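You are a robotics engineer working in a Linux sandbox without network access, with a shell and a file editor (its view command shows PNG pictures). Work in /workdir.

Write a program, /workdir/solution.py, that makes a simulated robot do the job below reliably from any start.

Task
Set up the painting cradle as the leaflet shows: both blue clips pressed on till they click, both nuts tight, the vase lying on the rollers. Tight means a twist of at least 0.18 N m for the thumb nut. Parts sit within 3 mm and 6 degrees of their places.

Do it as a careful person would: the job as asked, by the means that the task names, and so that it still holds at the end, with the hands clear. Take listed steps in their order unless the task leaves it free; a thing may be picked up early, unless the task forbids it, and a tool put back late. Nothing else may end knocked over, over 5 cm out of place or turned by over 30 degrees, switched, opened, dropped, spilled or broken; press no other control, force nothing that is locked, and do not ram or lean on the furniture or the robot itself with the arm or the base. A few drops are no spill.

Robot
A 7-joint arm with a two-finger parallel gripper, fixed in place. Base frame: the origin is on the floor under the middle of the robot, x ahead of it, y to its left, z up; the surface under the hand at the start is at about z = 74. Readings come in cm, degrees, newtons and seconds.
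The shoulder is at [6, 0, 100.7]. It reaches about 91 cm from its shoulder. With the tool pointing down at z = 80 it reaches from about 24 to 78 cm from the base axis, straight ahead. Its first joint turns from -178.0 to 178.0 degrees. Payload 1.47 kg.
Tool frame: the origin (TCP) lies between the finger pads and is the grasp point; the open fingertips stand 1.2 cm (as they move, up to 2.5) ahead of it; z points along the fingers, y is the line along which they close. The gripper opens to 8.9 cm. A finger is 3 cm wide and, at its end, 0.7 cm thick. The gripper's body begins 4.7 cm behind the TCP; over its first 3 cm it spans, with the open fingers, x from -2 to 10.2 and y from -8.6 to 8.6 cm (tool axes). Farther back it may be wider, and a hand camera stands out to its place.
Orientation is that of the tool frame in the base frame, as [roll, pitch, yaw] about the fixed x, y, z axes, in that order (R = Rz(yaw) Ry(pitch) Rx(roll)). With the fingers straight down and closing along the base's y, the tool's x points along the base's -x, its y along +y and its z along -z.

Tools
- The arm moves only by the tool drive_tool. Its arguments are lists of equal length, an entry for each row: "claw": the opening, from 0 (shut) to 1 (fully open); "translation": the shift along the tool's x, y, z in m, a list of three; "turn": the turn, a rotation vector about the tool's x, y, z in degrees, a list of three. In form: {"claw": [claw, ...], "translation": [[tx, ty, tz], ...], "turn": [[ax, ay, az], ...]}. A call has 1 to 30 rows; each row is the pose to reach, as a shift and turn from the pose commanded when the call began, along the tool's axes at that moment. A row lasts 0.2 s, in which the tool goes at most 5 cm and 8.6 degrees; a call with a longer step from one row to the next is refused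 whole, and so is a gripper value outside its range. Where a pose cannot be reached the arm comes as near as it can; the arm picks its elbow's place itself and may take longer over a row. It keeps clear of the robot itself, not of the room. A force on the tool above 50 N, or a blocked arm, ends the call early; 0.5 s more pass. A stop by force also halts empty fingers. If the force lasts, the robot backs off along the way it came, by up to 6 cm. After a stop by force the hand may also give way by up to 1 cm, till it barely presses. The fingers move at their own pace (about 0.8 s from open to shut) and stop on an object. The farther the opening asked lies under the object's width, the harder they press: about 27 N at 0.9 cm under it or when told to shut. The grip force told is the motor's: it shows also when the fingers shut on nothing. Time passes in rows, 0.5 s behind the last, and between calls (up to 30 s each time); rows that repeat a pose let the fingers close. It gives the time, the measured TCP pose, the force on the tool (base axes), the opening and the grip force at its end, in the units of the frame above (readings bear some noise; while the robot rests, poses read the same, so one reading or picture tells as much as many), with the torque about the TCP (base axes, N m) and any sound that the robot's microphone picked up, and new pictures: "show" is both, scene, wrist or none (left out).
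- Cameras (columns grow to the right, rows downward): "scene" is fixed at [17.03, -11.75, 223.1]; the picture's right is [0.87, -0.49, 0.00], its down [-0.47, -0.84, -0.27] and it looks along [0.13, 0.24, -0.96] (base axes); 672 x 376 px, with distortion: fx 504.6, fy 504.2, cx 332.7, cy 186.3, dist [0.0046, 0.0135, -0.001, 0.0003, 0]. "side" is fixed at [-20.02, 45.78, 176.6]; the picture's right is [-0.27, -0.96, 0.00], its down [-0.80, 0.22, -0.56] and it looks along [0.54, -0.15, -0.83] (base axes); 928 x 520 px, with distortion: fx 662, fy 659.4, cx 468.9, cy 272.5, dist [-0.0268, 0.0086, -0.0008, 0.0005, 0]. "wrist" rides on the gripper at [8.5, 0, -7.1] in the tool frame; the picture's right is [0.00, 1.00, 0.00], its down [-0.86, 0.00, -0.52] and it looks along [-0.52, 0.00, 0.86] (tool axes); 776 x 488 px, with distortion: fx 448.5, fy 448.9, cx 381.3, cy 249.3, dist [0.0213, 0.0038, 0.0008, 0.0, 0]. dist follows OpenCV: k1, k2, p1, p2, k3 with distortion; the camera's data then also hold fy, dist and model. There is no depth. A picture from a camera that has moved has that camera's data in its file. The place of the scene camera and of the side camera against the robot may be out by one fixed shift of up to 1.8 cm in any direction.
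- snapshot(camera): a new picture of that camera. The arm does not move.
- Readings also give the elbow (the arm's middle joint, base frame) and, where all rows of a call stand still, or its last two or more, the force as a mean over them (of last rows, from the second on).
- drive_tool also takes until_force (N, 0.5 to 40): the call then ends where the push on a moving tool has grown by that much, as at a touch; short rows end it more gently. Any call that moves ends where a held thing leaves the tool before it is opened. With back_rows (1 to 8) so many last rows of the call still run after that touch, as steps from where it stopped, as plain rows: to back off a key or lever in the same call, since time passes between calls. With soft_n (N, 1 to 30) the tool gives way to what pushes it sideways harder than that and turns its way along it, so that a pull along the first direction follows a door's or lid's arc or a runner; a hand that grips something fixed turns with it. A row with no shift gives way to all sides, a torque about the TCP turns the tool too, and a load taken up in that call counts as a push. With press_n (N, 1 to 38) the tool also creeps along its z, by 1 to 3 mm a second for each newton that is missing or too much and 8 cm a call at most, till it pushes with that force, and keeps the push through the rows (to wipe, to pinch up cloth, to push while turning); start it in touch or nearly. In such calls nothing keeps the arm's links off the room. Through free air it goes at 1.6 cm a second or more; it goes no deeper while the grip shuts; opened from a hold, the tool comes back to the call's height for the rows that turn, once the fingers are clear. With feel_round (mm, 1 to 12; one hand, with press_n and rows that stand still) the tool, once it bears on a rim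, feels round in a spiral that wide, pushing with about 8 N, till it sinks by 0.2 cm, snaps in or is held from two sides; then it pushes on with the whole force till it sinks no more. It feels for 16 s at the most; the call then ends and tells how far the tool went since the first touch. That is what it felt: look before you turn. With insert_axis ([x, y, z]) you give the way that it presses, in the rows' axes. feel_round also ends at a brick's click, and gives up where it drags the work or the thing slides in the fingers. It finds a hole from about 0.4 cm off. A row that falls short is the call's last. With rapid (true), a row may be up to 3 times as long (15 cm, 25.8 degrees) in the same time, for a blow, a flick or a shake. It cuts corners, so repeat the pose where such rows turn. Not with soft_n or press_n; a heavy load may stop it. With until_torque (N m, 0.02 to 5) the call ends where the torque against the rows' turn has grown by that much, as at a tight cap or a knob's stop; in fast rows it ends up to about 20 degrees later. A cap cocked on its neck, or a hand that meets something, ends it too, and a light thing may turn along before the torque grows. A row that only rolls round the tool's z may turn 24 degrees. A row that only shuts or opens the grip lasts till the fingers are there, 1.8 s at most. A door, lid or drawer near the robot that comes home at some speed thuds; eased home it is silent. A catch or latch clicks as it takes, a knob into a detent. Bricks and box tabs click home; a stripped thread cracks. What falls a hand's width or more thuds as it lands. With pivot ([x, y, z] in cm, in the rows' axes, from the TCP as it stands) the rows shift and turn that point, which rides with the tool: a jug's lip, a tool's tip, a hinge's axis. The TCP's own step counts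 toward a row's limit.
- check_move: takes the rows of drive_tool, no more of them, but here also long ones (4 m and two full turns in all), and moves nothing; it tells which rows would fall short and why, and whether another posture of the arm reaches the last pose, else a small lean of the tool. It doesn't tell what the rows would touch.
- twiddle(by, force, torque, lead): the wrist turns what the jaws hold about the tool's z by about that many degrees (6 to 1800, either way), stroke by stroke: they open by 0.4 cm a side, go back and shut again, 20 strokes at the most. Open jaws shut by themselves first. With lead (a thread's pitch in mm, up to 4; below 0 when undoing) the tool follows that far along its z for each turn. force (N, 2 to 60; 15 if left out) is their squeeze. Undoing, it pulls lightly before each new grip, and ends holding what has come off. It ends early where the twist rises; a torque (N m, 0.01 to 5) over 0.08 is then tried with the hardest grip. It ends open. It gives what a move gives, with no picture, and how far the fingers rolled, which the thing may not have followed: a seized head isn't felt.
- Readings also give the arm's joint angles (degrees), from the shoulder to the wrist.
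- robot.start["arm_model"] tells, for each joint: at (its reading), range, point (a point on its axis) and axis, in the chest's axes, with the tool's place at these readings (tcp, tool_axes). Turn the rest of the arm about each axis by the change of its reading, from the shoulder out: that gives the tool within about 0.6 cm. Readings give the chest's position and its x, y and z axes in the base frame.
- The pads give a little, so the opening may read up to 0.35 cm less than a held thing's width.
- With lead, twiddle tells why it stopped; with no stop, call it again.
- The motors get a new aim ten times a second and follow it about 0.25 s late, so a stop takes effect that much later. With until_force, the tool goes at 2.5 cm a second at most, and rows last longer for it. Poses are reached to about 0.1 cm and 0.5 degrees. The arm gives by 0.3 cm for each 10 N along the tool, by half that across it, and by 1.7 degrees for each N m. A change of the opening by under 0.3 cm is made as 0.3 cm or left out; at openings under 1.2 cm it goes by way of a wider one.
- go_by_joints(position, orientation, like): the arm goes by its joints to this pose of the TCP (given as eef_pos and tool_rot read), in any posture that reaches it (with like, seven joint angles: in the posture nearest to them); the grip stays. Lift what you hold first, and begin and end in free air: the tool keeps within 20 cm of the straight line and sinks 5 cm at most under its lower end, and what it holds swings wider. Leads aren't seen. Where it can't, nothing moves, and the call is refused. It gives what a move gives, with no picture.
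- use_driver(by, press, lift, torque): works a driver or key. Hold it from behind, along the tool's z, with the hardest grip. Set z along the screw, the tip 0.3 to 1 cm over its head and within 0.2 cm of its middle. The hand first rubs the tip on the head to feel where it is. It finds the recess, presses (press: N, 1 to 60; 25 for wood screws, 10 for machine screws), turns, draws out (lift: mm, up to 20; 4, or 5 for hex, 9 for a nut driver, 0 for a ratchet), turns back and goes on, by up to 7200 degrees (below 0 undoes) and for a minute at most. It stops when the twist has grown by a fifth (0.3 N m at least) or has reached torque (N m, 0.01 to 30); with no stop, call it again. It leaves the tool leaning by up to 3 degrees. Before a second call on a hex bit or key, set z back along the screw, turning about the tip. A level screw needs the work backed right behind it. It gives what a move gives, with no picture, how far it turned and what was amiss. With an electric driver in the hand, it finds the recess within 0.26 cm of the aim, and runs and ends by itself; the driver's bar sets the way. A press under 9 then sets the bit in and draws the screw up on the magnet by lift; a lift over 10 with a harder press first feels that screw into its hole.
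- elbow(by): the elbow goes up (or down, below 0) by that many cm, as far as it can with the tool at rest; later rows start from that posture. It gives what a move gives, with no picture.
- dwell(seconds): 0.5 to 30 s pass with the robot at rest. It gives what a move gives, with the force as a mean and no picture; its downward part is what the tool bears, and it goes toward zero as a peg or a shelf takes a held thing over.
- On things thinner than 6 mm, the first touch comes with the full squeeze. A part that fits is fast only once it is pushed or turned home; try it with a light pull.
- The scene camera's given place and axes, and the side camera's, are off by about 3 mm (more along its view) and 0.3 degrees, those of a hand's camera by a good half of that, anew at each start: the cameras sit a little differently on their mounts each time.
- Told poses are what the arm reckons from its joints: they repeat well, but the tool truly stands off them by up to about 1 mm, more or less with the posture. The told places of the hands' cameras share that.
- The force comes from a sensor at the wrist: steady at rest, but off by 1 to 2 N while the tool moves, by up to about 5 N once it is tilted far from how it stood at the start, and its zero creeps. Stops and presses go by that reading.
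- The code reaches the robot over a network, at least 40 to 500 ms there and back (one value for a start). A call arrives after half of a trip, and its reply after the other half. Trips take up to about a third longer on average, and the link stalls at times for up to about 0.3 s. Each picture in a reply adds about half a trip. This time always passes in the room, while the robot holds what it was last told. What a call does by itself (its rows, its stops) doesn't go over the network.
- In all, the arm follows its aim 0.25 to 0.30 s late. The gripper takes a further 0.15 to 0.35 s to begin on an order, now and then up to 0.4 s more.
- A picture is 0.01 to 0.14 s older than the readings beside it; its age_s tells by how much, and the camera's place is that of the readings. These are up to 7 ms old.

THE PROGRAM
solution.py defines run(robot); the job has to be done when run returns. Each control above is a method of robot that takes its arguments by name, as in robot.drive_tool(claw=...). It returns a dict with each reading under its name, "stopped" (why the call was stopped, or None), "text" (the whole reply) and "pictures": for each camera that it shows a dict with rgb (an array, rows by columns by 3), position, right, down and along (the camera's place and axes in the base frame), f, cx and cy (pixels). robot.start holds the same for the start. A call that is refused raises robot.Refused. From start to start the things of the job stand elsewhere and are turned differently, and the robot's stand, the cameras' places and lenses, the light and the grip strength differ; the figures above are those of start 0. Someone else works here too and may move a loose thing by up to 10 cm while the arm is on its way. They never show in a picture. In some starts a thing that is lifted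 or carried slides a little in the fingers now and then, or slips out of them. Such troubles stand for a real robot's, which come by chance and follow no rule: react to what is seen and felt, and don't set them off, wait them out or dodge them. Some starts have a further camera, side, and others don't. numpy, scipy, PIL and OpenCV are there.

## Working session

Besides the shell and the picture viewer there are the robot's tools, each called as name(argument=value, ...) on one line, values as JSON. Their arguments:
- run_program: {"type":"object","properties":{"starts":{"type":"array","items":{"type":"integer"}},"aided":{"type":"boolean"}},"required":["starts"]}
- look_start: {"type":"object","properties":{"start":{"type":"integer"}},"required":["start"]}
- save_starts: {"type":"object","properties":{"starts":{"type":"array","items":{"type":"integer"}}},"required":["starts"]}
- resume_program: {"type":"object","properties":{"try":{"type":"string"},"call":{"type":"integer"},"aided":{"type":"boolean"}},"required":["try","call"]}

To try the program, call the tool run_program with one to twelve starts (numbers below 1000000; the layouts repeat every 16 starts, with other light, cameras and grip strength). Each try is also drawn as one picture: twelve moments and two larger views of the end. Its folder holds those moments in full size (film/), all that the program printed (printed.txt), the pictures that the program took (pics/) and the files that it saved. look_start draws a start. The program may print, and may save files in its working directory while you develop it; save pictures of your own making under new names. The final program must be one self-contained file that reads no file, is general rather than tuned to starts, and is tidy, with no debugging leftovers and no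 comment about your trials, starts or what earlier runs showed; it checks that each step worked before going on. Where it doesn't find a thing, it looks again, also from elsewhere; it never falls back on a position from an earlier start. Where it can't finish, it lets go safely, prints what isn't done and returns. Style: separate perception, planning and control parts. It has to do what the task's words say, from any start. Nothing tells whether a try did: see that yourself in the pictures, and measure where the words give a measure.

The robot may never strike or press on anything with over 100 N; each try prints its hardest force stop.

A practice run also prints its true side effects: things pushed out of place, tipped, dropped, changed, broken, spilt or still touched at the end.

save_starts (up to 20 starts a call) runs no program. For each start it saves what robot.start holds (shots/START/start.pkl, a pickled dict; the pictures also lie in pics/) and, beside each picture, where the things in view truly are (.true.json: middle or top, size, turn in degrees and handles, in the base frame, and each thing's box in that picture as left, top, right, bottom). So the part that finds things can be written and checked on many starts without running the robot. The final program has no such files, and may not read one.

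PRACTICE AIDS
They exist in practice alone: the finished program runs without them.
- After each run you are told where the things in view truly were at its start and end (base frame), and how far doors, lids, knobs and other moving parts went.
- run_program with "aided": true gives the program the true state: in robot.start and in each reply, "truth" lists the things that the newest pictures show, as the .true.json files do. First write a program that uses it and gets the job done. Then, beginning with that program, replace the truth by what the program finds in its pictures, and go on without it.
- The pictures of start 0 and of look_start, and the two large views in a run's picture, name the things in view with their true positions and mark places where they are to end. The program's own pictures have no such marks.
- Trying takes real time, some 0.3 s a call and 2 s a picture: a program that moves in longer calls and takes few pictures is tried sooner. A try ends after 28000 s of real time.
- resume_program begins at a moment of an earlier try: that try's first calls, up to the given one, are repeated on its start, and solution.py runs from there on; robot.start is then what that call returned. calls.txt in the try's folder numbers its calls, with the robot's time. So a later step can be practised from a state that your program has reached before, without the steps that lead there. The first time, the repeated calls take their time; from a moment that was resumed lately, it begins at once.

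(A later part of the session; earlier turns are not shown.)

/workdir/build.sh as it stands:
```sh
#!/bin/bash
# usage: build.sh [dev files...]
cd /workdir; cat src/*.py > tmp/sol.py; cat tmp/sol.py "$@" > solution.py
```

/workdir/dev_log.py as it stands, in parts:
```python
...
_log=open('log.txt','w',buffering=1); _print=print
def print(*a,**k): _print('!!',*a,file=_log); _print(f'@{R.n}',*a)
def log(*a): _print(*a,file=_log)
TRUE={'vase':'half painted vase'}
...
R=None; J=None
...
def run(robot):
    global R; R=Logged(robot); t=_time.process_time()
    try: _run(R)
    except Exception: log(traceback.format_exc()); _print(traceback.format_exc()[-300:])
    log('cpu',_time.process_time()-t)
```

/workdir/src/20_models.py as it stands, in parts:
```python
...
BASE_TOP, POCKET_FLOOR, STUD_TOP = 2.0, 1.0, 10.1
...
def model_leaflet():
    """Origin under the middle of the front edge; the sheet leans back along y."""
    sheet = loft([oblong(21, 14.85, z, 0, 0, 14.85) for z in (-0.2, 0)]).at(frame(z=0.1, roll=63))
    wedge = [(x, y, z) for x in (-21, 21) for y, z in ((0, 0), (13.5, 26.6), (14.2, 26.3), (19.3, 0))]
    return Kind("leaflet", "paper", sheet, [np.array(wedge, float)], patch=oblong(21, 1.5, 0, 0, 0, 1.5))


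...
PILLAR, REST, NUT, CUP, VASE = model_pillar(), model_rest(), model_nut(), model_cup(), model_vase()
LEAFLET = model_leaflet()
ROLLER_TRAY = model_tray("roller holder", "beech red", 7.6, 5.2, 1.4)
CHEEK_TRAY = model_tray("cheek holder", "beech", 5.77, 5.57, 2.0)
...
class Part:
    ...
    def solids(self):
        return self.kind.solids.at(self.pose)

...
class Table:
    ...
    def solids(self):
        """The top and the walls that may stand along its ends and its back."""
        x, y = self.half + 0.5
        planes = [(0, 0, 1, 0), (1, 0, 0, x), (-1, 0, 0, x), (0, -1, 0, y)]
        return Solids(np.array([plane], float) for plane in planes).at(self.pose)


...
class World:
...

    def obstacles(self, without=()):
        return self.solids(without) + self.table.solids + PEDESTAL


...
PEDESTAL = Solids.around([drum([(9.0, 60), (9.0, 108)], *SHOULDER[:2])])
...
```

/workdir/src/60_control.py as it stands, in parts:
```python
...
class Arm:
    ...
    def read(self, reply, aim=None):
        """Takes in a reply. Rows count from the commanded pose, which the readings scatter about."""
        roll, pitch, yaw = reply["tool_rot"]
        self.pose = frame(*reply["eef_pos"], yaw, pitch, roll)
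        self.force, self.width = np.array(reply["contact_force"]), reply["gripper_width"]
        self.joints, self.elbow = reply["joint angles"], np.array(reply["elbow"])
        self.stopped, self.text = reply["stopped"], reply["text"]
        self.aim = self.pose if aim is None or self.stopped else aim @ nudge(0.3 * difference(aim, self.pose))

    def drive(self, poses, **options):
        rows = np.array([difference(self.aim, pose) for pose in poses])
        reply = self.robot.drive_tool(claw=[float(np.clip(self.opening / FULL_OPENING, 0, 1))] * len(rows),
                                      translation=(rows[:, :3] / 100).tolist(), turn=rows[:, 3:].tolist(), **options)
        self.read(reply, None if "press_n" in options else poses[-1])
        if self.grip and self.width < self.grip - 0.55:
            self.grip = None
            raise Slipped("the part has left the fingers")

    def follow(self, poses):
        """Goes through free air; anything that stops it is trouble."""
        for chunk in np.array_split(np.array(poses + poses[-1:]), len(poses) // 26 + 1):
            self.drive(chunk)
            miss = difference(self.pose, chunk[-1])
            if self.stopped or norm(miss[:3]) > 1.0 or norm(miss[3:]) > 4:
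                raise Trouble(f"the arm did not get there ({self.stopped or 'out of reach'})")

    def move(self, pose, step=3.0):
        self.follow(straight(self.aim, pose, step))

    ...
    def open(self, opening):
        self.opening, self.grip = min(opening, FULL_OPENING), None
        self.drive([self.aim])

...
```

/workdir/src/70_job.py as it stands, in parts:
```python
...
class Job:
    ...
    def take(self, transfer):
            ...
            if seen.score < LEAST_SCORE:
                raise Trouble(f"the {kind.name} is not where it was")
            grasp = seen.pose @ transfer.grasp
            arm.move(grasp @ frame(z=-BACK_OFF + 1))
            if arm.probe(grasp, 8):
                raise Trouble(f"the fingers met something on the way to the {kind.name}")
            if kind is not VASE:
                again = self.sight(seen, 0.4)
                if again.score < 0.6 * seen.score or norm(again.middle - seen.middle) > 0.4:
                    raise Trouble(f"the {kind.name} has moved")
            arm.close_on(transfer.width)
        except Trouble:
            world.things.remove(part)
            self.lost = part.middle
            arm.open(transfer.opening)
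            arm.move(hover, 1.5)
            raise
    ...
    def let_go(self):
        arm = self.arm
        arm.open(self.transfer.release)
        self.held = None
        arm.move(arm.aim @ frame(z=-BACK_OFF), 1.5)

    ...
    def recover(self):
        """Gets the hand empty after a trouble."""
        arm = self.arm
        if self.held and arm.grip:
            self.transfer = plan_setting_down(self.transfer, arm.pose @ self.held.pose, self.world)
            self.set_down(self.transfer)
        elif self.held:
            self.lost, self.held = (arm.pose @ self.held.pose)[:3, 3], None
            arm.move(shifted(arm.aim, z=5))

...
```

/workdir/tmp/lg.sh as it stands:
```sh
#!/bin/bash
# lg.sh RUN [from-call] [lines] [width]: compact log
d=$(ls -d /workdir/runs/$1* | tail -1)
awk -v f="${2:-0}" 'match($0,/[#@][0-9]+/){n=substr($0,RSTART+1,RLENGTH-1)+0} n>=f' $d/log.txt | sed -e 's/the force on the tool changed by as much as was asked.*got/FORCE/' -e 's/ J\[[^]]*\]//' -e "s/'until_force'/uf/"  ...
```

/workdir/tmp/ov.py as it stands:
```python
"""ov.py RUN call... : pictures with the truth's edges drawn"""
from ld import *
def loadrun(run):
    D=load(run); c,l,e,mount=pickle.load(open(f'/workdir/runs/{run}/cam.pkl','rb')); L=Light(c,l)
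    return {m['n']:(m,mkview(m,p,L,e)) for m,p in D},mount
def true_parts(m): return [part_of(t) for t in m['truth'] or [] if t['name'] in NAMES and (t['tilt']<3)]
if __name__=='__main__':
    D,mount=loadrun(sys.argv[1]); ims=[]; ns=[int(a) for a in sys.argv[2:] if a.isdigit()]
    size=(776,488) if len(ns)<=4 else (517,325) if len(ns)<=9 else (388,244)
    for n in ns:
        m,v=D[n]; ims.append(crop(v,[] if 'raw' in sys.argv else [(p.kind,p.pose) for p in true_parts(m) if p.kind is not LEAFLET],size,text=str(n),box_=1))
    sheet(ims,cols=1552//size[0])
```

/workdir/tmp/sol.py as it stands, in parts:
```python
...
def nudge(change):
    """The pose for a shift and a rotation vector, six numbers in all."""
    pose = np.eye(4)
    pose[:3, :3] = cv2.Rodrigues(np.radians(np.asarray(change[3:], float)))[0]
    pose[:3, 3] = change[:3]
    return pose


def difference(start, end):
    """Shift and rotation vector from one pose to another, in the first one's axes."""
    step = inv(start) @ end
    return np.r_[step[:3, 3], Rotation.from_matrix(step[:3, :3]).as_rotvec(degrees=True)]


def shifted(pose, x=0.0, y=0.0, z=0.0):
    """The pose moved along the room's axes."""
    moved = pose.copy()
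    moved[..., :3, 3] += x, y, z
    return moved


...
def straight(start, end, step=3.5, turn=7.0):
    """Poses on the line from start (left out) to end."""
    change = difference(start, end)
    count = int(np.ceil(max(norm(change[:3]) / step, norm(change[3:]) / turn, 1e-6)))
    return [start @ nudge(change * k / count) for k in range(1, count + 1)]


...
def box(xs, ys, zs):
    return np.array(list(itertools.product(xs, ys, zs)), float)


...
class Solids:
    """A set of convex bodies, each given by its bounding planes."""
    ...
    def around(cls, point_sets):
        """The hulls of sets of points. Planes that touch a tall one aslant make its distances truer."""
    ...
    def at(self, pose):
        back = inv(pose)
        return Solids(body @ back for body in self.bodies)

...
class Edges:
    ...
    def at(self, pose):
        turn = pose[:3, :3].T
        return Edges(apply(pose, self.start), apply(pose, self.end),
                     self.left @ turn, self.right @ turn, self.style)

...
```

run_program(starts=[0,1,2,3], aided=true)

```text
start 0: the program ran to its end; ended at 804 s after 251 calls; force stops 0; side effects: cr pan is still touched; picture: runs/017_start0/film.png
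truly, at the start (base frame, cm): cradle base middle [42.4, 31.1, 79.0], turned -45.0 degrees; drip pan middle [60.0, 10.8, 74.9], turned 131.0 degrees; slotted cheek middle [29.7, 65.9, 78.0], turned -44.0 degrees; rubber roller middle [19.2, 49.1, 76.2], turned -48.0 degrees; rest pillar middle [66.1, -5.8, 76.9], turned -177.0 degrees; slotted cheek middle [34.0, 61.7, 78.0], turned -44.0 degrees; rubber roller middle [23.3, 52.8, 76.2], turned -48.0 degrees; rest pillar middle [39.4, 12.1, 76.9], turned 1.0 degrees; hand rest middle [29.1, 25.0, 74.6], turned -55.0 degrees; brush cup middle [60.4, -3.4, 76.4], turned -157.0 degrees; half painted vase middle [74.7, 21.6, 80.0], turned 177.0 degrees; keeper clip middle [21.4, 75.4, 74.9], turned -9.0 degrees; thumb nut middle [43.3, 8.7, 74.9], turned 105.0 degrees; keeper clip middle [15.7, 40.6, 74.9], turned -167.0 degrees; thumb nut middle [48.7, 6.1, 74.9], turned -146.0 degrees
truly, at the end (base frame, cm): cradle base middle [42.4, 31.1, 79.0], turned -45.0 degrees; drip pan middle [43.7, 32.1, 77.9], turned 136.0 degrees; slotted cheek middle [29.7, 65.9, 78.0], turned -44.0 degrees; rubber roller middle [19.2, 49.1, 76.2], turned -48.0 degrees; rest pillar middle [66.1, -5.8, 76.9], turned -177.0 degrees; slotted cheek middle [34.0, 61.7, 78.0], turned -44.0 degrees; rubber roller middle [23.3, 52.8, 76.2], turned -48.0 degrees; rest pillar middle [39.4, 12.1, 76.9], turned 1.0 degrees; hand rest middle [29.1, 25.0, 74.6], turned -55.0 degrees; brush cup middle [60.4, -3.4, 76.4], turned -157.0 degrees; half painted vase middle [74.7, 21.6, 80.0], turned 177.0 degrees; keeper clip middle [21.4, 75.4, 74.9], turned -9.0 degrees; thumb nut middle [43.3, 8.7, 74.9], turned 105.0 degrees; keeper clip middle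 [15.7, 40.6, 74.9], turned -167.0 degrees; thumb nut middle [48.7, 6.1, 74.9], turned -146.0 degrees; leaflet middle [58.0, 47.6, 87.3], turned -47.0 degrees
@55 drip pan: the arm did not get there (out of reach)
@83 drip pan: the drip pan does not go into its place
@111 drip pan: the arm did not get there (out of reach)
@139 drip pan: the drip pan does not go into its place
@167 drip pan: the drip pan does not go into its place
@195 drip pan: the drip pan does not go into its place
@223 drip pan: the drip pan does not go into its place
@251 drip pan: the drip pan does not go into its place
ile "solution.py", line 1682, in run
    try: _run(R)
         ~~~~^^^
  File "solution.py", line 1602, in run
    job.do(step)
    ~~~~~~^^^^^^
  File "solution.py", line 1589, in do
    raise Trouble(f"the {step.kind.name} could not be fitted")
<run_path>.Trouble: the drip pan could not be fitted

start 1: the program ran to its end; ended at 665 s after 223 calls; force stops 0; side effects: none; picture: runs/017_start1/film.png
truly, at the start (base frame, cm): cradle base middle [42.4, 31.1, 79.0], turned -45.0 degrees; drip pan middle [66.2, 18.4, 74.9], turned -33.0 degrees; slotted cheek middle [25.1, 67.7, 78.0], turned -41.0 degrees; rubber roller middle [21.3, 47.5, 76.2], turned -45.0 degrees; rest pillar middle [79.6, 19.0, 76.9], turned -146.0 degrees; slotted cheek middle [29.6, 63.7, 78.0], turned -41.0 degrees; rubber roller middle [16.0, 42.3, 75.4], turned 127.0 degrees; rest pillar middle [62.0, 13.0, 76.9], turned -24.0 degrees; hand rest middle [23.9, 24.3, 74.6], turned 137.0 degrees; brush cup middle [71.2, 3.6, 76.4], turned -16.0 degrees; half painted vase middle [71.4, -8.8, 80.0], turned 127.0 degrees; keeper clip middle [16.5, 77.9, 74.9], turned 18.0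 degrees; thumb nut middle [42.2, 11.1, 74.9], turned -176.0 degrees; keeper clip middle [2.7, 50.8, 74.9], turned -104.0 degrees; thumb nut middle [78.7, 5.3, 74.9], turned 80.0 degrees; roller holder middle [23.3, 49.5, 74.7], turned -45.0 degrees
truly, at the end (base frame, cm): cradle base middle [42.4, 31.1, 79.0], turned -45.0 degrees; drip pan middle [57.6, 2.0, 74.9], turned 2.0 degrees; slotted cheek middle [25.1, 67.7, 78.0], turned -41.0 degrees; rubber roller middle [21.3, 47.5, 76.2], turned -45.0 degrees; rest pillar middle [79.6, 19.0, 76.9], turned -146.0 degrees; slotted cheek middle [29.6, 63.7, 78.0], turned -41.0 degrees; rubber roller middle [16.0, 42.3, 75.4], turned 127.0 degrees; rest pillar middle [62.0, 13.0, 76.9], turned -24.0 degrees; hand rest middle [23.9, 24.3, 74.6], turned 137.0 degrees; brush cup middle [71.2, 3.6, 76.4], turned -16.0 degrees; half painted vase middle [71.4, -8.8, 80.0], turned 127.0 degrees; keeper clip middle [16.5, 77.9, 74.9], turned 18.0 degrees; thumb nut middle [42.2, 11.1, 74.9], turned -176.0 degrees; keeper clip middle [2.7, 50.8, 74.9], turned -104.0 degrees; thumb nut middle [78.7, 5.3, 74.9], turned 80.0 degrees
@61 drip pan: the drip pan does not go into its place
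@89 drip pan: the drip pan does not go into its place
@117 drip pan: the drip pan does not go into its place
@145 drip pan: the drip pan does not go into its place
@156 drip pan: the drip pan has moved
@184 drip pan: the drip pan does not go into its place
@212 drip pan: the drip pan does not go into its place
@223 drip pan: the drip pan has moved
ile "solution.py", line 1682, in run
    try: _run(R)
         ~~~~^^^
  File "solution.py", line 1602, in run
    job.do(step)
    ~~~~~~^^^^^^
  File "solution.py", line 1589, in do
    raise Trouble(f"the {step.kind.name} could not be fitted")
<run_path>.Trouble: the drip pan could not be fitted

start 2: the program ran to its end; ended at 559 s after 192 calls; force stops 0; side effects: none; picture: runs/017_start2/film.png
truly, at the start (base frame, cm): cradle base middle [47.0, 22.0, 79.0], turned -90.0 degrees; drip pan middle [45.4, -27.3, 74.9], turned 86.0 degrees; slotted cheek middle [59.5, 56.2, 78.0], turned -78.0 degrees; rubber roller middle [30.9, 42.1, 75.4], turned -67.0 degrees; rest pillar middle [37.1, -2.7, 76.9], turned -25.0 degrees; slotted cheek middle [60.7, 50.4, 78.0], turned -78.0 degrees; rubber roller middle [46.9, 50.3, 76.2], turned -76.0 degrees; rest pillar middle [47.6, 0.1, 76.9], turned -100.0 degrees; hand rest middle [30.4, 16.5, 74.6], turned -81.0 degrees; brush cup middle [77.2, -7.6, 76.4], turned -166.0 degrees; half painted vase middle [53.5, -5.3, 80.0], turned -86.0 degrees; keeper clip middle [50.0, 64.0, 74.9], turned 95.0 degrees; thumb nut middle [51.6, -13.5, 74.9], turned -114.0 degrees; keeper clip middle [54.4, 70.9, 74.9], turned 133.0 degrees; thumb nut middle [43.6, -7.7, 74.9], turned -162.0 degrees; leaflet middle [70.3, 21.0, 87.3], turned -89.0 degrees
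truly, at the end (base frame, cm): cradle base middle [47.0, 22.0, 79.0], turned -90.0 degrees; drip pan middle [49.1, 22.8, 76.4], turned 91.0 degrees; slotted cheek middle [59.5, 56.2, 78.0], turned -78.0 degrees; rubber roller middle [30.9, 42.1, 75.4], turned -67.0 degrees; rest pillar middle [37.1, -2.7, 76.9], turned -25.0 degrees; slotted cheek middle [60.7, 50.4, 78.0], turned -78.0 degrees; rubber roller middle [46.9, 50.3, 76.2], turned -76.0 degrees; rest pillar middle [47.6, 0.1, 76.9], turned -100.0 degrees; hand rest middle [30.4, 16.5, 74.6], turned -81.0 degrees; brush cup middle [77.2, -7.6, 76.4], turned -166.0 degrees; half painted vase middle [53.5, -5.3, 80.0], turned -86.0 degrees; keeper clip middle [50.0, 64.0, 74.9], turned 95.0 degrees; thumb nut middle [51.6, -13.5, 74.9], turned -114.0 degrees; keeper clip middle [54.4, 70.9, 74.9], turned 133.0 degrees; thumb nut middle [43.6, -7.7, 74.9], turned -162.0 degrees
@57 drip pan: the arm did not get there (out of reach)
@87 drip pan: the drip pan does not go into its place
@89 drip pan: the arm did not get there (out of reach)
@118 drip pan: the drip pan does not go into its place
@148 drip pan: the drip pan does not go into its place
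@168 drip pan: the part has left the fingers
@169 drip pan: the arm did not get there (stopped in row 3: the held thing left the tool; the commanded pose is now the measured one)
@192 drip pan: the drip pan is nowhere to be seen
ile "solution.py", line 1682, in run
    try: _run(R)
         ~~~~^^^
  File "solution.py", line 1602, in run
    job.do(step)
    ~~~~~~^^^^^^
  File "solution.py", line 1589, in do
    raise Trouble(f"the {step.kind.name} could not be fitted")
<run_path>.Trouble: the drip pan could not be fitted

start 3: the program ran to its end; ended at 505 s after 197 calls; force stops 0; side effects: cr pan is still touched; picture: runs/017_start3/film.png
truly, at the start (base frame, cm): cradle base middle [31.7, 43.0, 79.0], turned 133.0 degrees; drip pan middle [71.6, 16.3, 74.9], turned -129.0 degrees; slotted cheek middle [31.1, 81.5, 78.0], turned -45.0 degrees; rubber roller middle [11.2, 59.4, 76.2], turned -45.0 degrees; rest pillar middle [54.9, 23.2, 76.9], turned 173.0 degrees; slotted cheek middle [35.3, 77.3, 78.0], turned -45.0 degrees; rubber roller middle [15.1, 63.4, 76.2], turned -45.0 degrees; rest pillar middle [40.9, 25.3, 76.9], turned -147.0 degrees; hand rest middle [16.4, 34.7, 74.6], turned 150.0 degrees; brush cup middle [47.2, 20.6, 76.4], turned 87.0 degrees; half painted vase middle [67.0, 31.8, 80.0], turned -56.0 degrees; keeper clip middle [-6.5, 63.8, 74.9], turned 114.0 degrees; thumb nut middle [52.9, 10.3, 74.9], turned -162.0 degrees; keeper clip middle [0.8, 47.9, 74.9], turned -152.0 degrees; thumb nut middle [55.1, -3.1, 74.9], turned 51.0 degrees; roller holder middle [13.1, 61.4, 74.7], turned -45.0 degrees
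truly, at the end (base frame, cm): cradle base middle [31.7, 43.0, 79.0], turned 133.0 degrees; drip pan middle [30.0, 41.5, 77.9], turned -48.0 degrees; slotted cheek middle [31.1, 81.5, 78.0], turned -45.0 degrees; rubber roller middle [11.2, 59.4, 76.2], turned -45.0 degrees; rest pillar middle [54.9, 23.2, 76.9], turned 173.0 degrees; slotted cheek middle [35.3, 77.3, 78.0], turned -45.0 degrees; rubber roller middle [15.1, 63.4, 76.2], turned -45.0 degrees; rest pillar middle [40.9, 25.3, 76.9], turned -147.0 degrees; hand rest middle [16.4, 34.7, 74.6], turned 150.0 degrees; brush cup middle [47.2, 20.6, 76.4], turned 87.0 degrees; half painted vase middle [67.0, 31.8, 80.0], turned -56.0 degrees; keeper clip middle [-6.5, 63.8, 74.9], turned 114.0 degrees; thumb nut middle [52.9, 10.3, 74.9], turned -162.0 degrees; keeper clip middle [0.8, 47.9, 74.9], turned -152.0 degrees; thumb nut middle [55.1, -3.1, 74.9], turned 51.0 degrees; leaflet middle [50.2, 53.9, 87.3], turned -45.0 degrees
@63 drip pan: the drip pan does not go into its place
@75 drip pan: the drip pan has moved
@104 drip pan: the drip pan does not go into its place
@116 drip pan: the drip pan has moved
@127 drip pan: the drip pan has moved
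@156 drip pan: the drip pan does not go into its place
@168 drip pan: the drip pan has moved
@197 drip pan: the drip pan does not go into its place
ile "solution.py", line 1682, in run
    try: _run(R)
         ~~~~^^^
  File "solution.py", line 1602, in run
    job.do(step)
    ~~~~~~^^^^^^
  File "solution.py", line 1589, in do
    raise Trouble(f"the {step.kind.name} could not be fitted")
<run_path>.Trouble: the drip pan could not be fitted
```

```bash
cd /workdir && tmp/lg.sh 017_start0 34 36 190; echo; tmp/lg.sh 017_start1 36 24 190; echo;  tmp/lg.sh 017_start2 160 26 220
```

```text
  #35 d13  t82 p[68.31,-8.38,105.38] r[-179.5,-45.9,-8.0] F[0.0,-0.8,1.2] w8.88 g0.0 
    @36 find cheek holder [([31.7, 63.8, 75.1], 0.87)]
    @36 find slotted cheek [([33.9, 61.6, 78.1], 0.77), ([29.6, 65.7, 78.1], 0.76)]
    @36 find roller holder [([21.2, 50.9, 74.8], 0.83)]
    @36 find rubber roller [([19.1, 49.0, 76.3], 0.96), ([23.3, 52.8, 76.3], 0.95)]
    @36 find hand rest [([29.0, 25.0, 74.7], 0.7)]
    @36 find brush cup [([60.4, -3.4, 76.5], 0.68)]
    @36 find drip pan [([59.9, 10.8, 75.0], 0.97)]
    @36 find keeper clip [([15.6, 40.5, 75.0], 0.97), ([21.3, 75.3, 75.0], 0.87)]
    @36 find vase [([74.5, 21.5, 80.1], 0.61)]
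    @36 find thumb nut [([43.2, 8.6, 75.0], 0.99), ([48.6, 6.1, 75.0], 0.96)]
    @36 find rest pillar [([39.3, 12.1, 77.0], 1.0), ([65.9, -5.8, 77.0], 0.95)]
> take @36 drip pan cost1.4 lean0/0 open8.0/6.8
  #37 d22  t97 p[59.84,10.74,83.5] r[-179.9,0.1,-48.6] F[-0.1,-0.2,0.3] w8.0 g0.0 
    @38 sight drip pan s0.76 d[ 0.09  0.06 -0.   -0.    0.    0.14] err[-0.04  0.04  0.1 ] 0.5 tilt0
  #39 d2  t98 p[59.96,10.84,82.59] r[-179.8,0.0,-48.6] F[-0.4,0.2,0.2] w8.0 g0.0 
  #40 d20 {uf: 8} t103 p[59.94,10.83,76.59] r[-179.8,0.0,-48.6] F[-0.4,0.1,0.4] w8.0 g0.1 
    @41 sight drip pan s0.53 d[ 0.07 -0.06 -0.    0.    0.   -0.07] err[ 0.03 -0.02  0.1 ] 0.4 tilt0
  #42 d1  t106 p[59.93,10.83,76.58] r[179.6,-0.1,-48.6] F[-0.4,0.4,0.0] w5.4 g23.6 
    @43 take drip pan s0.50 d[ 0.18 -0.17 -0.    0.    0.    0.  ] err[ 0.02 -0.07  0.1 ] 0.4 tilt0
    @43 sight_held drip pan s0.73 d[-0.07  0.08  0.2   3.01  2.44  0.26] err[-0.05  0.01  0.3 ] 0.6 tilt0
  #44 d5  t108 p[60.0,10.8,79.07] r[179.7,-0.1,-48.6] F[-0.5,0.1,-0.1] w5.4 g23.9 
> put @44 drip pan cost1.4 lean0/0 open8.0/6.8
  #45 d17  t112 p[43.63,32.85,80.01] r[180.0,0.0,-44.9] F[-0.3,0.3,0.4] w5.4 g24.6 
    @46 INHAND drip pan off[-0.16  0.01  0.1 ] tilt0 
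    @46 sight_held drip pan s0.74 d[-0.05  0.08  0.24  3.12  2.44  0.15] err[-0.03  0.03  0.39] 0.3 tilt0
    @46 put cradle base s0.94 d[ 0.06 -0.01 -0.    0.   -0.   -0.09] err[-0.    0.03  0.15] 0.1 tilt0
  #47 d2  t114 p[43.77,32.81,79.11] r[180.0,0.0,-44.9] F[-0.3,0.0,-0.1] w5.4 g24.1 
> insert @47 drip pan 
  #48 d8 {uf: 8} t116 p[43.77,32.79,78.23] r[180.0,0.0,-44.9] F[-0.5,-0.1,1.1] w5.4 g24.3 stopped in row 6: FORCE
  #49 d3 {'press_n': 18,'feel_round': 3,'insert_axis': [0.0,-0.0,1.0]} t133 p[43.75,32.74,78.24] r[179.7,0.1,-45.3] F[1.6,-1.3,8.6] w5.4 g23.9 the tool went since the first touch: [-0.03,-0.
    @49 insert SHORT [-0.   -0.11  0.63] False
  #50 d3  t135 p[43.37,32.82,79.55] r[179.0,0.5,-44.3] F[-0.4,0.2,-0.1] w5.4 g23.9 
    @51 INHAND drip pan off[-0.2  -0.01  0.04] tilt1 
    @51 sight_held drip pan s0.71 d[-0.06  0.07  0.22  2.91  2.52  0.11] err[-0.02 -0.01  0.3 ] -0.2 tilt1
    @51 put cradle base s0.96 d[ 0.01 -0.   -0.    0.   -0.   -0.02] err[0.01 0.03 0.15] 0.1 tilt0

  #36 d13  t77 p[63.3,3.27,107.58] r[179.7,-31.2,3.4] F[0.1,0.1,0.0] w8.88 g0.1 
    @37 find cheek holder [([27.3, 65.7, 75.1], 0.88)]
    @37 find slotted cheek [([25.0, 67.7, 78.1], 0.77), ([29.5, 63.8, 78.1], 0.75)]
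    @37 find roller holder [([23.3, 49.5, 74.8], 0.93)]
    @37 find rubber roller [([16.0, 42.3, 75.5], 0.98), ([21.3, 47.5, 76.3], 0.95)]
    @37 find hand rest [([23.9, 24.3, 74.7], 0.69)]
    @37 find brush cup [([71.2, 3.6, 76.5], 0.67)]
    @37 find drip pan [([66.2, 18.5, 75.0], 0.86)]
    @37 find keeper clip [([16.5, 77.9, 75.0], 0.93), ([2.7, 50.8, 75.0], 0.92)]
    @37 find vase [([71.4, -8.7, 80.1], 0.61)]
    @37 find thumb nut [([42.2, 11.1, 75.0], 1.0), ([78.8, 5.4, 75.0], 0.99)]
    @37 find rest pillar [([62.0, 13.1, 77.0], 0.97), ([79.6, 19.1, 77.0], 0.96)]
> take @37 drip pan cost1.8 lean0/0 open8.0/6.8
  #38 d18  t92 p[68.84,16.77,83.62] r[-179.8,0.1,-33.2] F[0.0,-0.3,0.3] w8.0 g0.0 
    @39 sight drip pan s0.91 d[-0.02 -0.04 -0.   -0.   -0.    0.14] err[-0.04  0.05  0.07] -0.1 tilt0
  #40 d2  t93 p[68.76,16.73,82.59] r[-179.8,0.1,-33.1] F[0.0,-0.3,0.0] w8.0 g0.0 
  #41 d21 {uf: 8} t98 p[68.85,16.74,76.57] r[179.8,0.1,-33.2] F[0.2,-0.3,0.4] w8.0 g0.0 
    @42 sight drip pan s0.57 d[-0.06  0.06  0.   -0.   -0.   -0.22] err[-0.09  0.11  0.07] -0.3 tilt0
  #43 d1  t100 p[68.83,16.75,76.55] r[179.8,0.1,-33.1] F[0.3,-0.2,0.5] w5.4 g20.2 
    @44 take drip pan s0.64 d[-0.14 -0.01 -0.    0.    0.    0.  ] err[-0.11  0.03  0.07] -0.2 tilt0
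    @44 sight_held drip pan s0.72 d[ 0.13 -0.06  0.73  4.96  7.35  0.12] err[ 0.02 -0.03  0.79] -0.0 tilt0
  #45 d5  t102 p[68.84,16.72,79.07] r[179.8,0.1,-33.1] F[0.1,-0.1,-0.3] w5.4 g20.6 
> put @45 drip pan cost1.8 lean0/0 open8.0/6.8
  #46 d17  t106 p[46.37,30.4,80.04] r[-179.9,0.0,-44.7] F[0.1,-0.2,-0.2] w5.4 g20.0 

    @160 take drip pan s0.53 d[-0.01  0.06 -0.   -0.    0.   -0.  ] err[ 0.02 -0.04  0.05] -0.1 tilt0
    @160 sight_held drip pan s0.66 d[-0.12  0.02  0.22  1.13  4.04 -0.26] err[-0.1  -0.02  0.26] -0.4 tilt0
  #161 d5  t486 p[65.0,-16.83,79.01] r[-179.9,0.3,-16.1] F[-0.3,0.5,0.0] w5.4 g16.9 
> put @161 drip pan cost1.3 lean0/0 open8.0/6.8
  #162 d16  t490 p[60.09,6.46,96.47] r[179.9,-0.2,40.2] F[-0.4,0.2,0.2] w5.4 g17.0 
  #163 d16  t494 p[49.35,21.94,79.88] r[-179.9,-0.1,90.0] F[-0.4,0.3,0.4] w5.4 g16.5 
    @164 INHAND drip pan off[0.08 0.01 0.06] tilt0 
    @164 sight_held drip pan s0.69 d[ 0.02 -0.12  0.24 -4.42 -0.02 -0.25] err[ 0.08 -0.17  0.28] -0.3 tilt0
    @164 put cradle base s0.91 d[-0.03 -0.02 -0.   -0.   -0.   -0.06] err[ 0.05 -0.13  0.1 ] -0.1 tilt0
  #165 d2  t495 p[49.27,21.84,78.88] r[179.7,0.1,89.9] F[0.0,0.0,0.3] w5.4 g16.8 
> insert @165 drip pan 
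  #166 d7 {uf: 8} t497 p[49.33,21.83,78.2] r[-180.0,0.1,90.0] F[-0.3,0.0,1.0] w5.4 g16.5 stopped in row 5: FORCE
  #167 d3 {'press_n': 18,'feel_round': 3,'insert_axis': [0.0,0.0,1.0]} t514 p[49.09,22.12,78.24] r[-179.3,0.8,89.8] F[-3.1,-12.5,13.2] w5.4 g17.4 the tool went since the first touch: [-0.25,0.26,0.03]
    @167 insert SHORT [-0.21  0.23  0.77] False
  #168 d3  t516 p[49.3,22.57,79.78] r[-179.5,-0.5,90.6] F[3.8,0.2,2.8] w4.67 g2.3 
! put @168 Slipped: the part has left the fingers
!! drip pan: the part has left the fingers
  #169 d3  t517 p[49.05,22.58,84.32] r[-179.3,-0.4,90.8] F[-0.3,0.4,0.2] w4.53 g0.1 stopped in row 3: the held thing left the tool; the commanded pose is now the measured one
! recover @169 Trouble: the arm did not get there (stopped in row 3: the held thing left the tool; the commanded pose is now the measured one)
!! drip pan: the arm did not get there (stopped in row 3: the held thing left the tool; the commanded pose is now the measured one)
  #170 d21  t522 p[54.75,18.98,98.94] r[-166.7,-15.2,22.4] F[-0.4,0.4,0.3] w8.88 g0.0 
  #172 d10  t525 p[49.51,29.08,98.96] r[166.8,-15.2,33.0] F[-0.1,0.4,0.6] w8.88 g0.0 
    @173 take_stock roller holder s0.68 d[ 0.03  0.12 -0.    0.   -0.   -0.16] 
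    @173 take_stock rubber roller s0.93 d[ 0.11 -0.13 -0.   -0.   -0.   -0.14] err[ 0.2  -0.27  0.05] -0.4 tilt0
    @173 find drip pan []
  #174 d15  t530 p[38.34,53.17,96.71] r[179.4,-50.9,59.3] F[0.1,0.9,0.8] w8.88 g0.1 
```

```bash
cd /workdir && tmp/lg.sh 014 36 22 150 | grep -v find; grep -n "strips" -A2 runs/014_start8/solution.py | head; grep -n "drip pan" runs/014_start8/solution.py | head -3; python tmp/ov.py 017_start0 38 41 43 46
```

```text
> take @36 drip pan cost0.9 lean0/0 open8.0/6.8
  #37 d20  t92 p[57.32,20.46,84.36] r[-179.9,0.1,-56.3] F[0.0,0.0,0.0] w8.0 g0.1 
  #38 elbow 0 {'by': 30} t94 p[57.33,20.51,84.38] r[-179.9,0.1,-56.3] F[0.1,-0.1,0.0] w8.0 g0.1 out of reach,approached as far as the arm can: row 1
    @39 take drip pan s0.76 d[-0.05 -0.01 -0.   -0.   -0.    0.13] err[-0.01  0.07  0.01] -0.3 tilt0
  #40 d2  t95 p[57.27,20.47,83.32] r[-179.9,0.1,-56.3] F[0.0,0.1,0.1] w8.0 g0.0 
  #41 d20 {uf: 8} t100 p[57.31,20.41,77.3] r[-179.9,0.1,-56.4] F[-0.1,0.0,0.2] w8.0 g0.1 
    @42 take drip pan s0.71 d[-0.01  0.07 -0.   -0.   -0.   -0.06] err[-0.01  0.13  0.01] -0.3 tilt0
  #43 d1  t102 p[57.32,20.43,77.34] r[-179.9,0.1,-56.3] F[0.0,0.1,0.6] w5.38 g23.0 
    @44 take drip pan s0.70 d[-0.11  0.09 -0.   -0.   -0.   -0.  ] err[0.02 0.05 0.01] -0.3 tilt0
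    @44 sight_held drip pan s0.70 d[ 0.07 -0.08 -0.01  0.33  0.34 -0.27] err[ 0.09 -0.04  0.  ] -0.6 tilt0
  #45 d5  t104 p[57.3,20.47,79.86] r[-179.9,0.1,-56.3] F[0.0,0.1,-0.2] w5.38 g22.7 
268:    strips = [((-15, 15), (-8.5, -2.4)), ((-15, 15), (6.8, 8.5)), ((-15, -8.2), (-3, 7)),
269-              ((-6.8, -5.6), (-3, 7)), ((5.6, 6.8), (-3, 7)), ((8.2, 10.2), (-3, 7))]
270:    bodies = [box(xs, ys, (0, throat)) for xs, ys in strips]
271-    bodies += [drum([(0.3, BASE_TOP), (0.3, STUD_TOP)], x, STUD_Y) for x in (-STUD_X, STUD_X)]
272-    return Kind("cradle base", "board", edges, bodies)
277:    return Kind("drip pan", "white", edges, [box((-5.45, 5.45), (-2.7, 2.7), (0, 1.8))], 5.4, 1.45, (1.15, 0.3))
```

View /workdir/tmp/a.png

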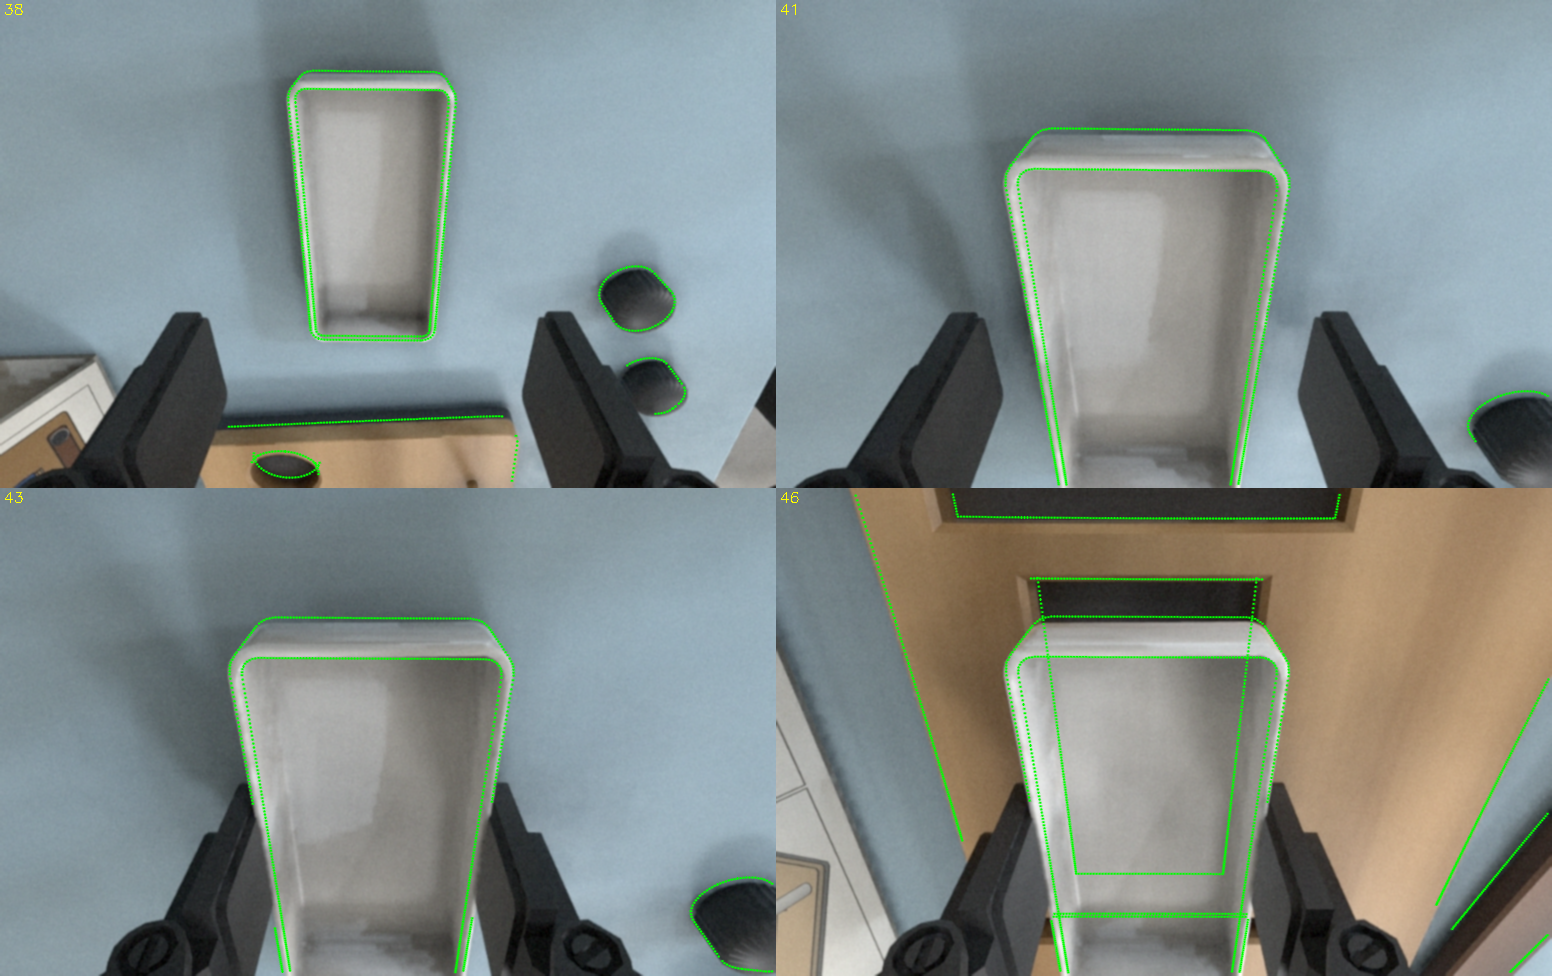

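```bash
cd /workdir && grep "#5[2-6] " runs/017_start0/log.txt | cut -c1-420; grep "#5[5-7] " runs/017_start2/log.txt | cut -c1-420;  grep "#8[7-9] " runs/017_start2/log.txt | cut -c1-420; grep -h " elbow " runs/017_*/log.txt | wc -l
```

```text
  #52 drive 2  t136 p[43.5,32.76,78.67] r[179.6,0.1,-44.3] F[-0.3,-0.1,-0.3] w5.4 g24.0 J[32,22,9,122,-6,38,89] 
  #53 drive 7 {'until_force': 8} t138 p[43.61,32.86,78.32] r[179.6,0.1,-44.3] F[-0.1,0.7,0.3] w5.4 g23.8 J[32,22,9,121,-6,37,89] stopped in row 5: the force on the tool changed by as much as was asked; the commanded pose now lies on the row's line,as far along as the tool got
  #54 drive 3 {'press_n': 18,'feel_round': 3,'insert_axis': [0.0,-0.01,1.0]} t156 p[43.92,32.59,78.23] r[180.0,-0.2,-45.6] F[9.6,2.7,6.8] w5.4 g24.0 J[32,22,8,122,-6,36,90] the tool went since the first touch: [0.33,-0.31,-0.02]
  #55 drive 3  t157 p[43.02,32.54,79.33] r[178.6,0.5,-45.0] F[-0.6,-0.1,0.0] w5.4 g24.3 J[32,20,9,122,-4,40,89] 
  #56 drive 19  t162 p[60.99,11.05,78.56] r[179.7,0.8,11.2] F[-0.5,-0.1,-0.1] w5.4 g23.8 J[4,32,8,105,-6,44,4] 
  #55 drive 7 {'until_force': 8} t139 p[49.25,22.2,78.27] r[180.0,-0.4,89.6] F[-0.5,0.3,1.6] w5.4 g17.3 J[12,21,15,125,-8,35,-56] stopped in row 5: the force on the tool changed by as much as was asked; the commanded pose now lies on the row's line,as far along as the tool got
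  #56 drive 3 {'press_n': 18,'feel_round': 3,'insert_axis': [-0.01,-0.0,1.0]} t157 p[49.09,22.07,78.21] r[180.0,0.2,88.8] F[8.6,-3.3,8.4] w5.4 g18.1 J[12,20,15,125,-9,36,-55] the tool went since the first touch: [-0.19,-0.12,-0.02]
  #57 drive 3  t158 p[48.5,22.05,79.33] r[-179.0,0.1,89.8] F[-0.3,0.2,-0.1] w5.4 g17.3 J[11,19,16,125,-8,38,-57] 
  #87 drive 3  t258 p[48.96,21.71,79.25] r[-178.8,0.5,87.5] F[-0.3,0.2,-0.2] w5.4 g20.6 J[11,19,16,124,-8,39,-55] 
  #88 drive 16  t262 p[54.72,1.39,92.92] r[-179.6,0.9,26.1] F[0.0,0.4,0.0] w5.4 g20.6 J[-2,6,4,116,0,59,-24] 
  #89 drive 16  t266 p[64.56,-17.01,78.52] r[179.7,0.5,-16.6] F[-0.5,0.2,-0.1] w5.4 g20.7 J[-12,40,-5,92,4,49,-2] 
4
```

```bash
cd /workdir && python - <<'E'
def rep(a,b):
    global s
    assert s.count(a)==1,(a,s.count(a)); s=s.replace(a,b)
p='src/20_models.py'; s=open(p).read()
rep('''        return self.solids(without) + self.table.solids + PEDESTAL''','''        return self.solids() + BOARD.at(self.base.pose) + self.table.solids + PEDESTAL''')
rep('def obstacles(self, without=()):','def obstacles(self):')
rep('''LEAFLET = model_leaflet()''','''LEAFLET = model_leaflet()
BOARD = Solids.around([box((-15, 15), (-8.5, 8.5), (0, BASE_TOP))])     # the base without its pockets''')
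open(p,'w').write(s)
p='src/60_control.py'; s=open(p).read()
rep('''        self.aim = self.pose if aim is None or self.stopped else aim @ nudge(0.3 * difference(aim, self.pose))
''','''        on_aim = aim is not None and not self.stopped and self.is_at(aim, 0.2)
        self.aim = aim @ nudge(0.3 * difference(aim, self.pose)) if on_aim else self.pose

    def is_at(self, pose, tolerance):
        miss = difference(self.pose, pose)
        return norm(miss[:3]) < tolerance and norm(miss[3:]) < 4 * tolerance
''')
rep('''        if self.grip and self.width < self.grip - 0.55:''','''        if self.grip and (self.width < self.grip - 0.55 or "left the tool" in (self.stopped or "")):''')
rep('''            miss = difference(self.pose, chunk[-1])
            if self.stopped or norm(miss[:3]) > 1.0 or norm(miss[3:]) > 4:
''','''            if not self.stopped and not self.is_at(chunk[-1], 0.25):
                self.drive(straight(self.aim, chunk[-1]))
            if self.stopped or not self.is_at(chunk[-1], 1.0):
''')
open(p,'w').write(s)
p='src/70_job.py'; s=open(p).read()
rep('again.score < 0.6 * seen.score','again.score < 0.35 * seen.score')
rep('''            arm.move(shifted(arm.aim, z=5))''','''            arm.open(self.transfer.release)
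            arm.move(shifted(arm.aim, z=5))''')
open(p,'w').write(s)
p='dev_log.py'; s=open(p).read()
rep("""; _print(f'@{R.n}',*a)""","; NOTES.append(R.n)")
rep("def log(*a)","NOTES=[]\ndef log(*a)")
rep("_print(traceback.format_exc()[-300:])","_print(traceback.format_exc().splitlines()[-1][-100:])")
rep("    log('cpu'","    _print('notes',NOTES); log('cpu'")
open(p,'w').write(s)
E
./build.sh dev_log.py;  export OMP_NUM_THREADS=1 OPENBLAS_NUM_THREADS=1; python tmp/tp.py 0 3 14 15
```

```text
0 9s/2 clip r77 t25/25 x0 c2.0 ; vase r72 t65/25 x1 c1.9 
3 15s/7 cheek r85 t35/35 x4 c4.7 TOW[-4.  0.  0.]; cheek r81 t30/30 x0 c2.9 ; cheek r84 t45/45 x1 c5.0 ; vase r69 t72/18 x-1 c2.2 
14 9s/1 pan r82 t35/35 x0 c4.1 ; roller r81 t30/30 x0 c3.4 ; pillar r81 t25/25 x-0 c1.8 ; vase r65 t65/25 x-1 c1.8 
15 7s/1 cheek r77 t25/25 x-0 c1.5 ; cheek r79 t30/30 x-0 c2.1 ; clip r73 t25/25 x0 c2.1 ; pillar r83 t45/45 x-1 c4.3 ; vase r65 t65/25 x1 c1.9 
```

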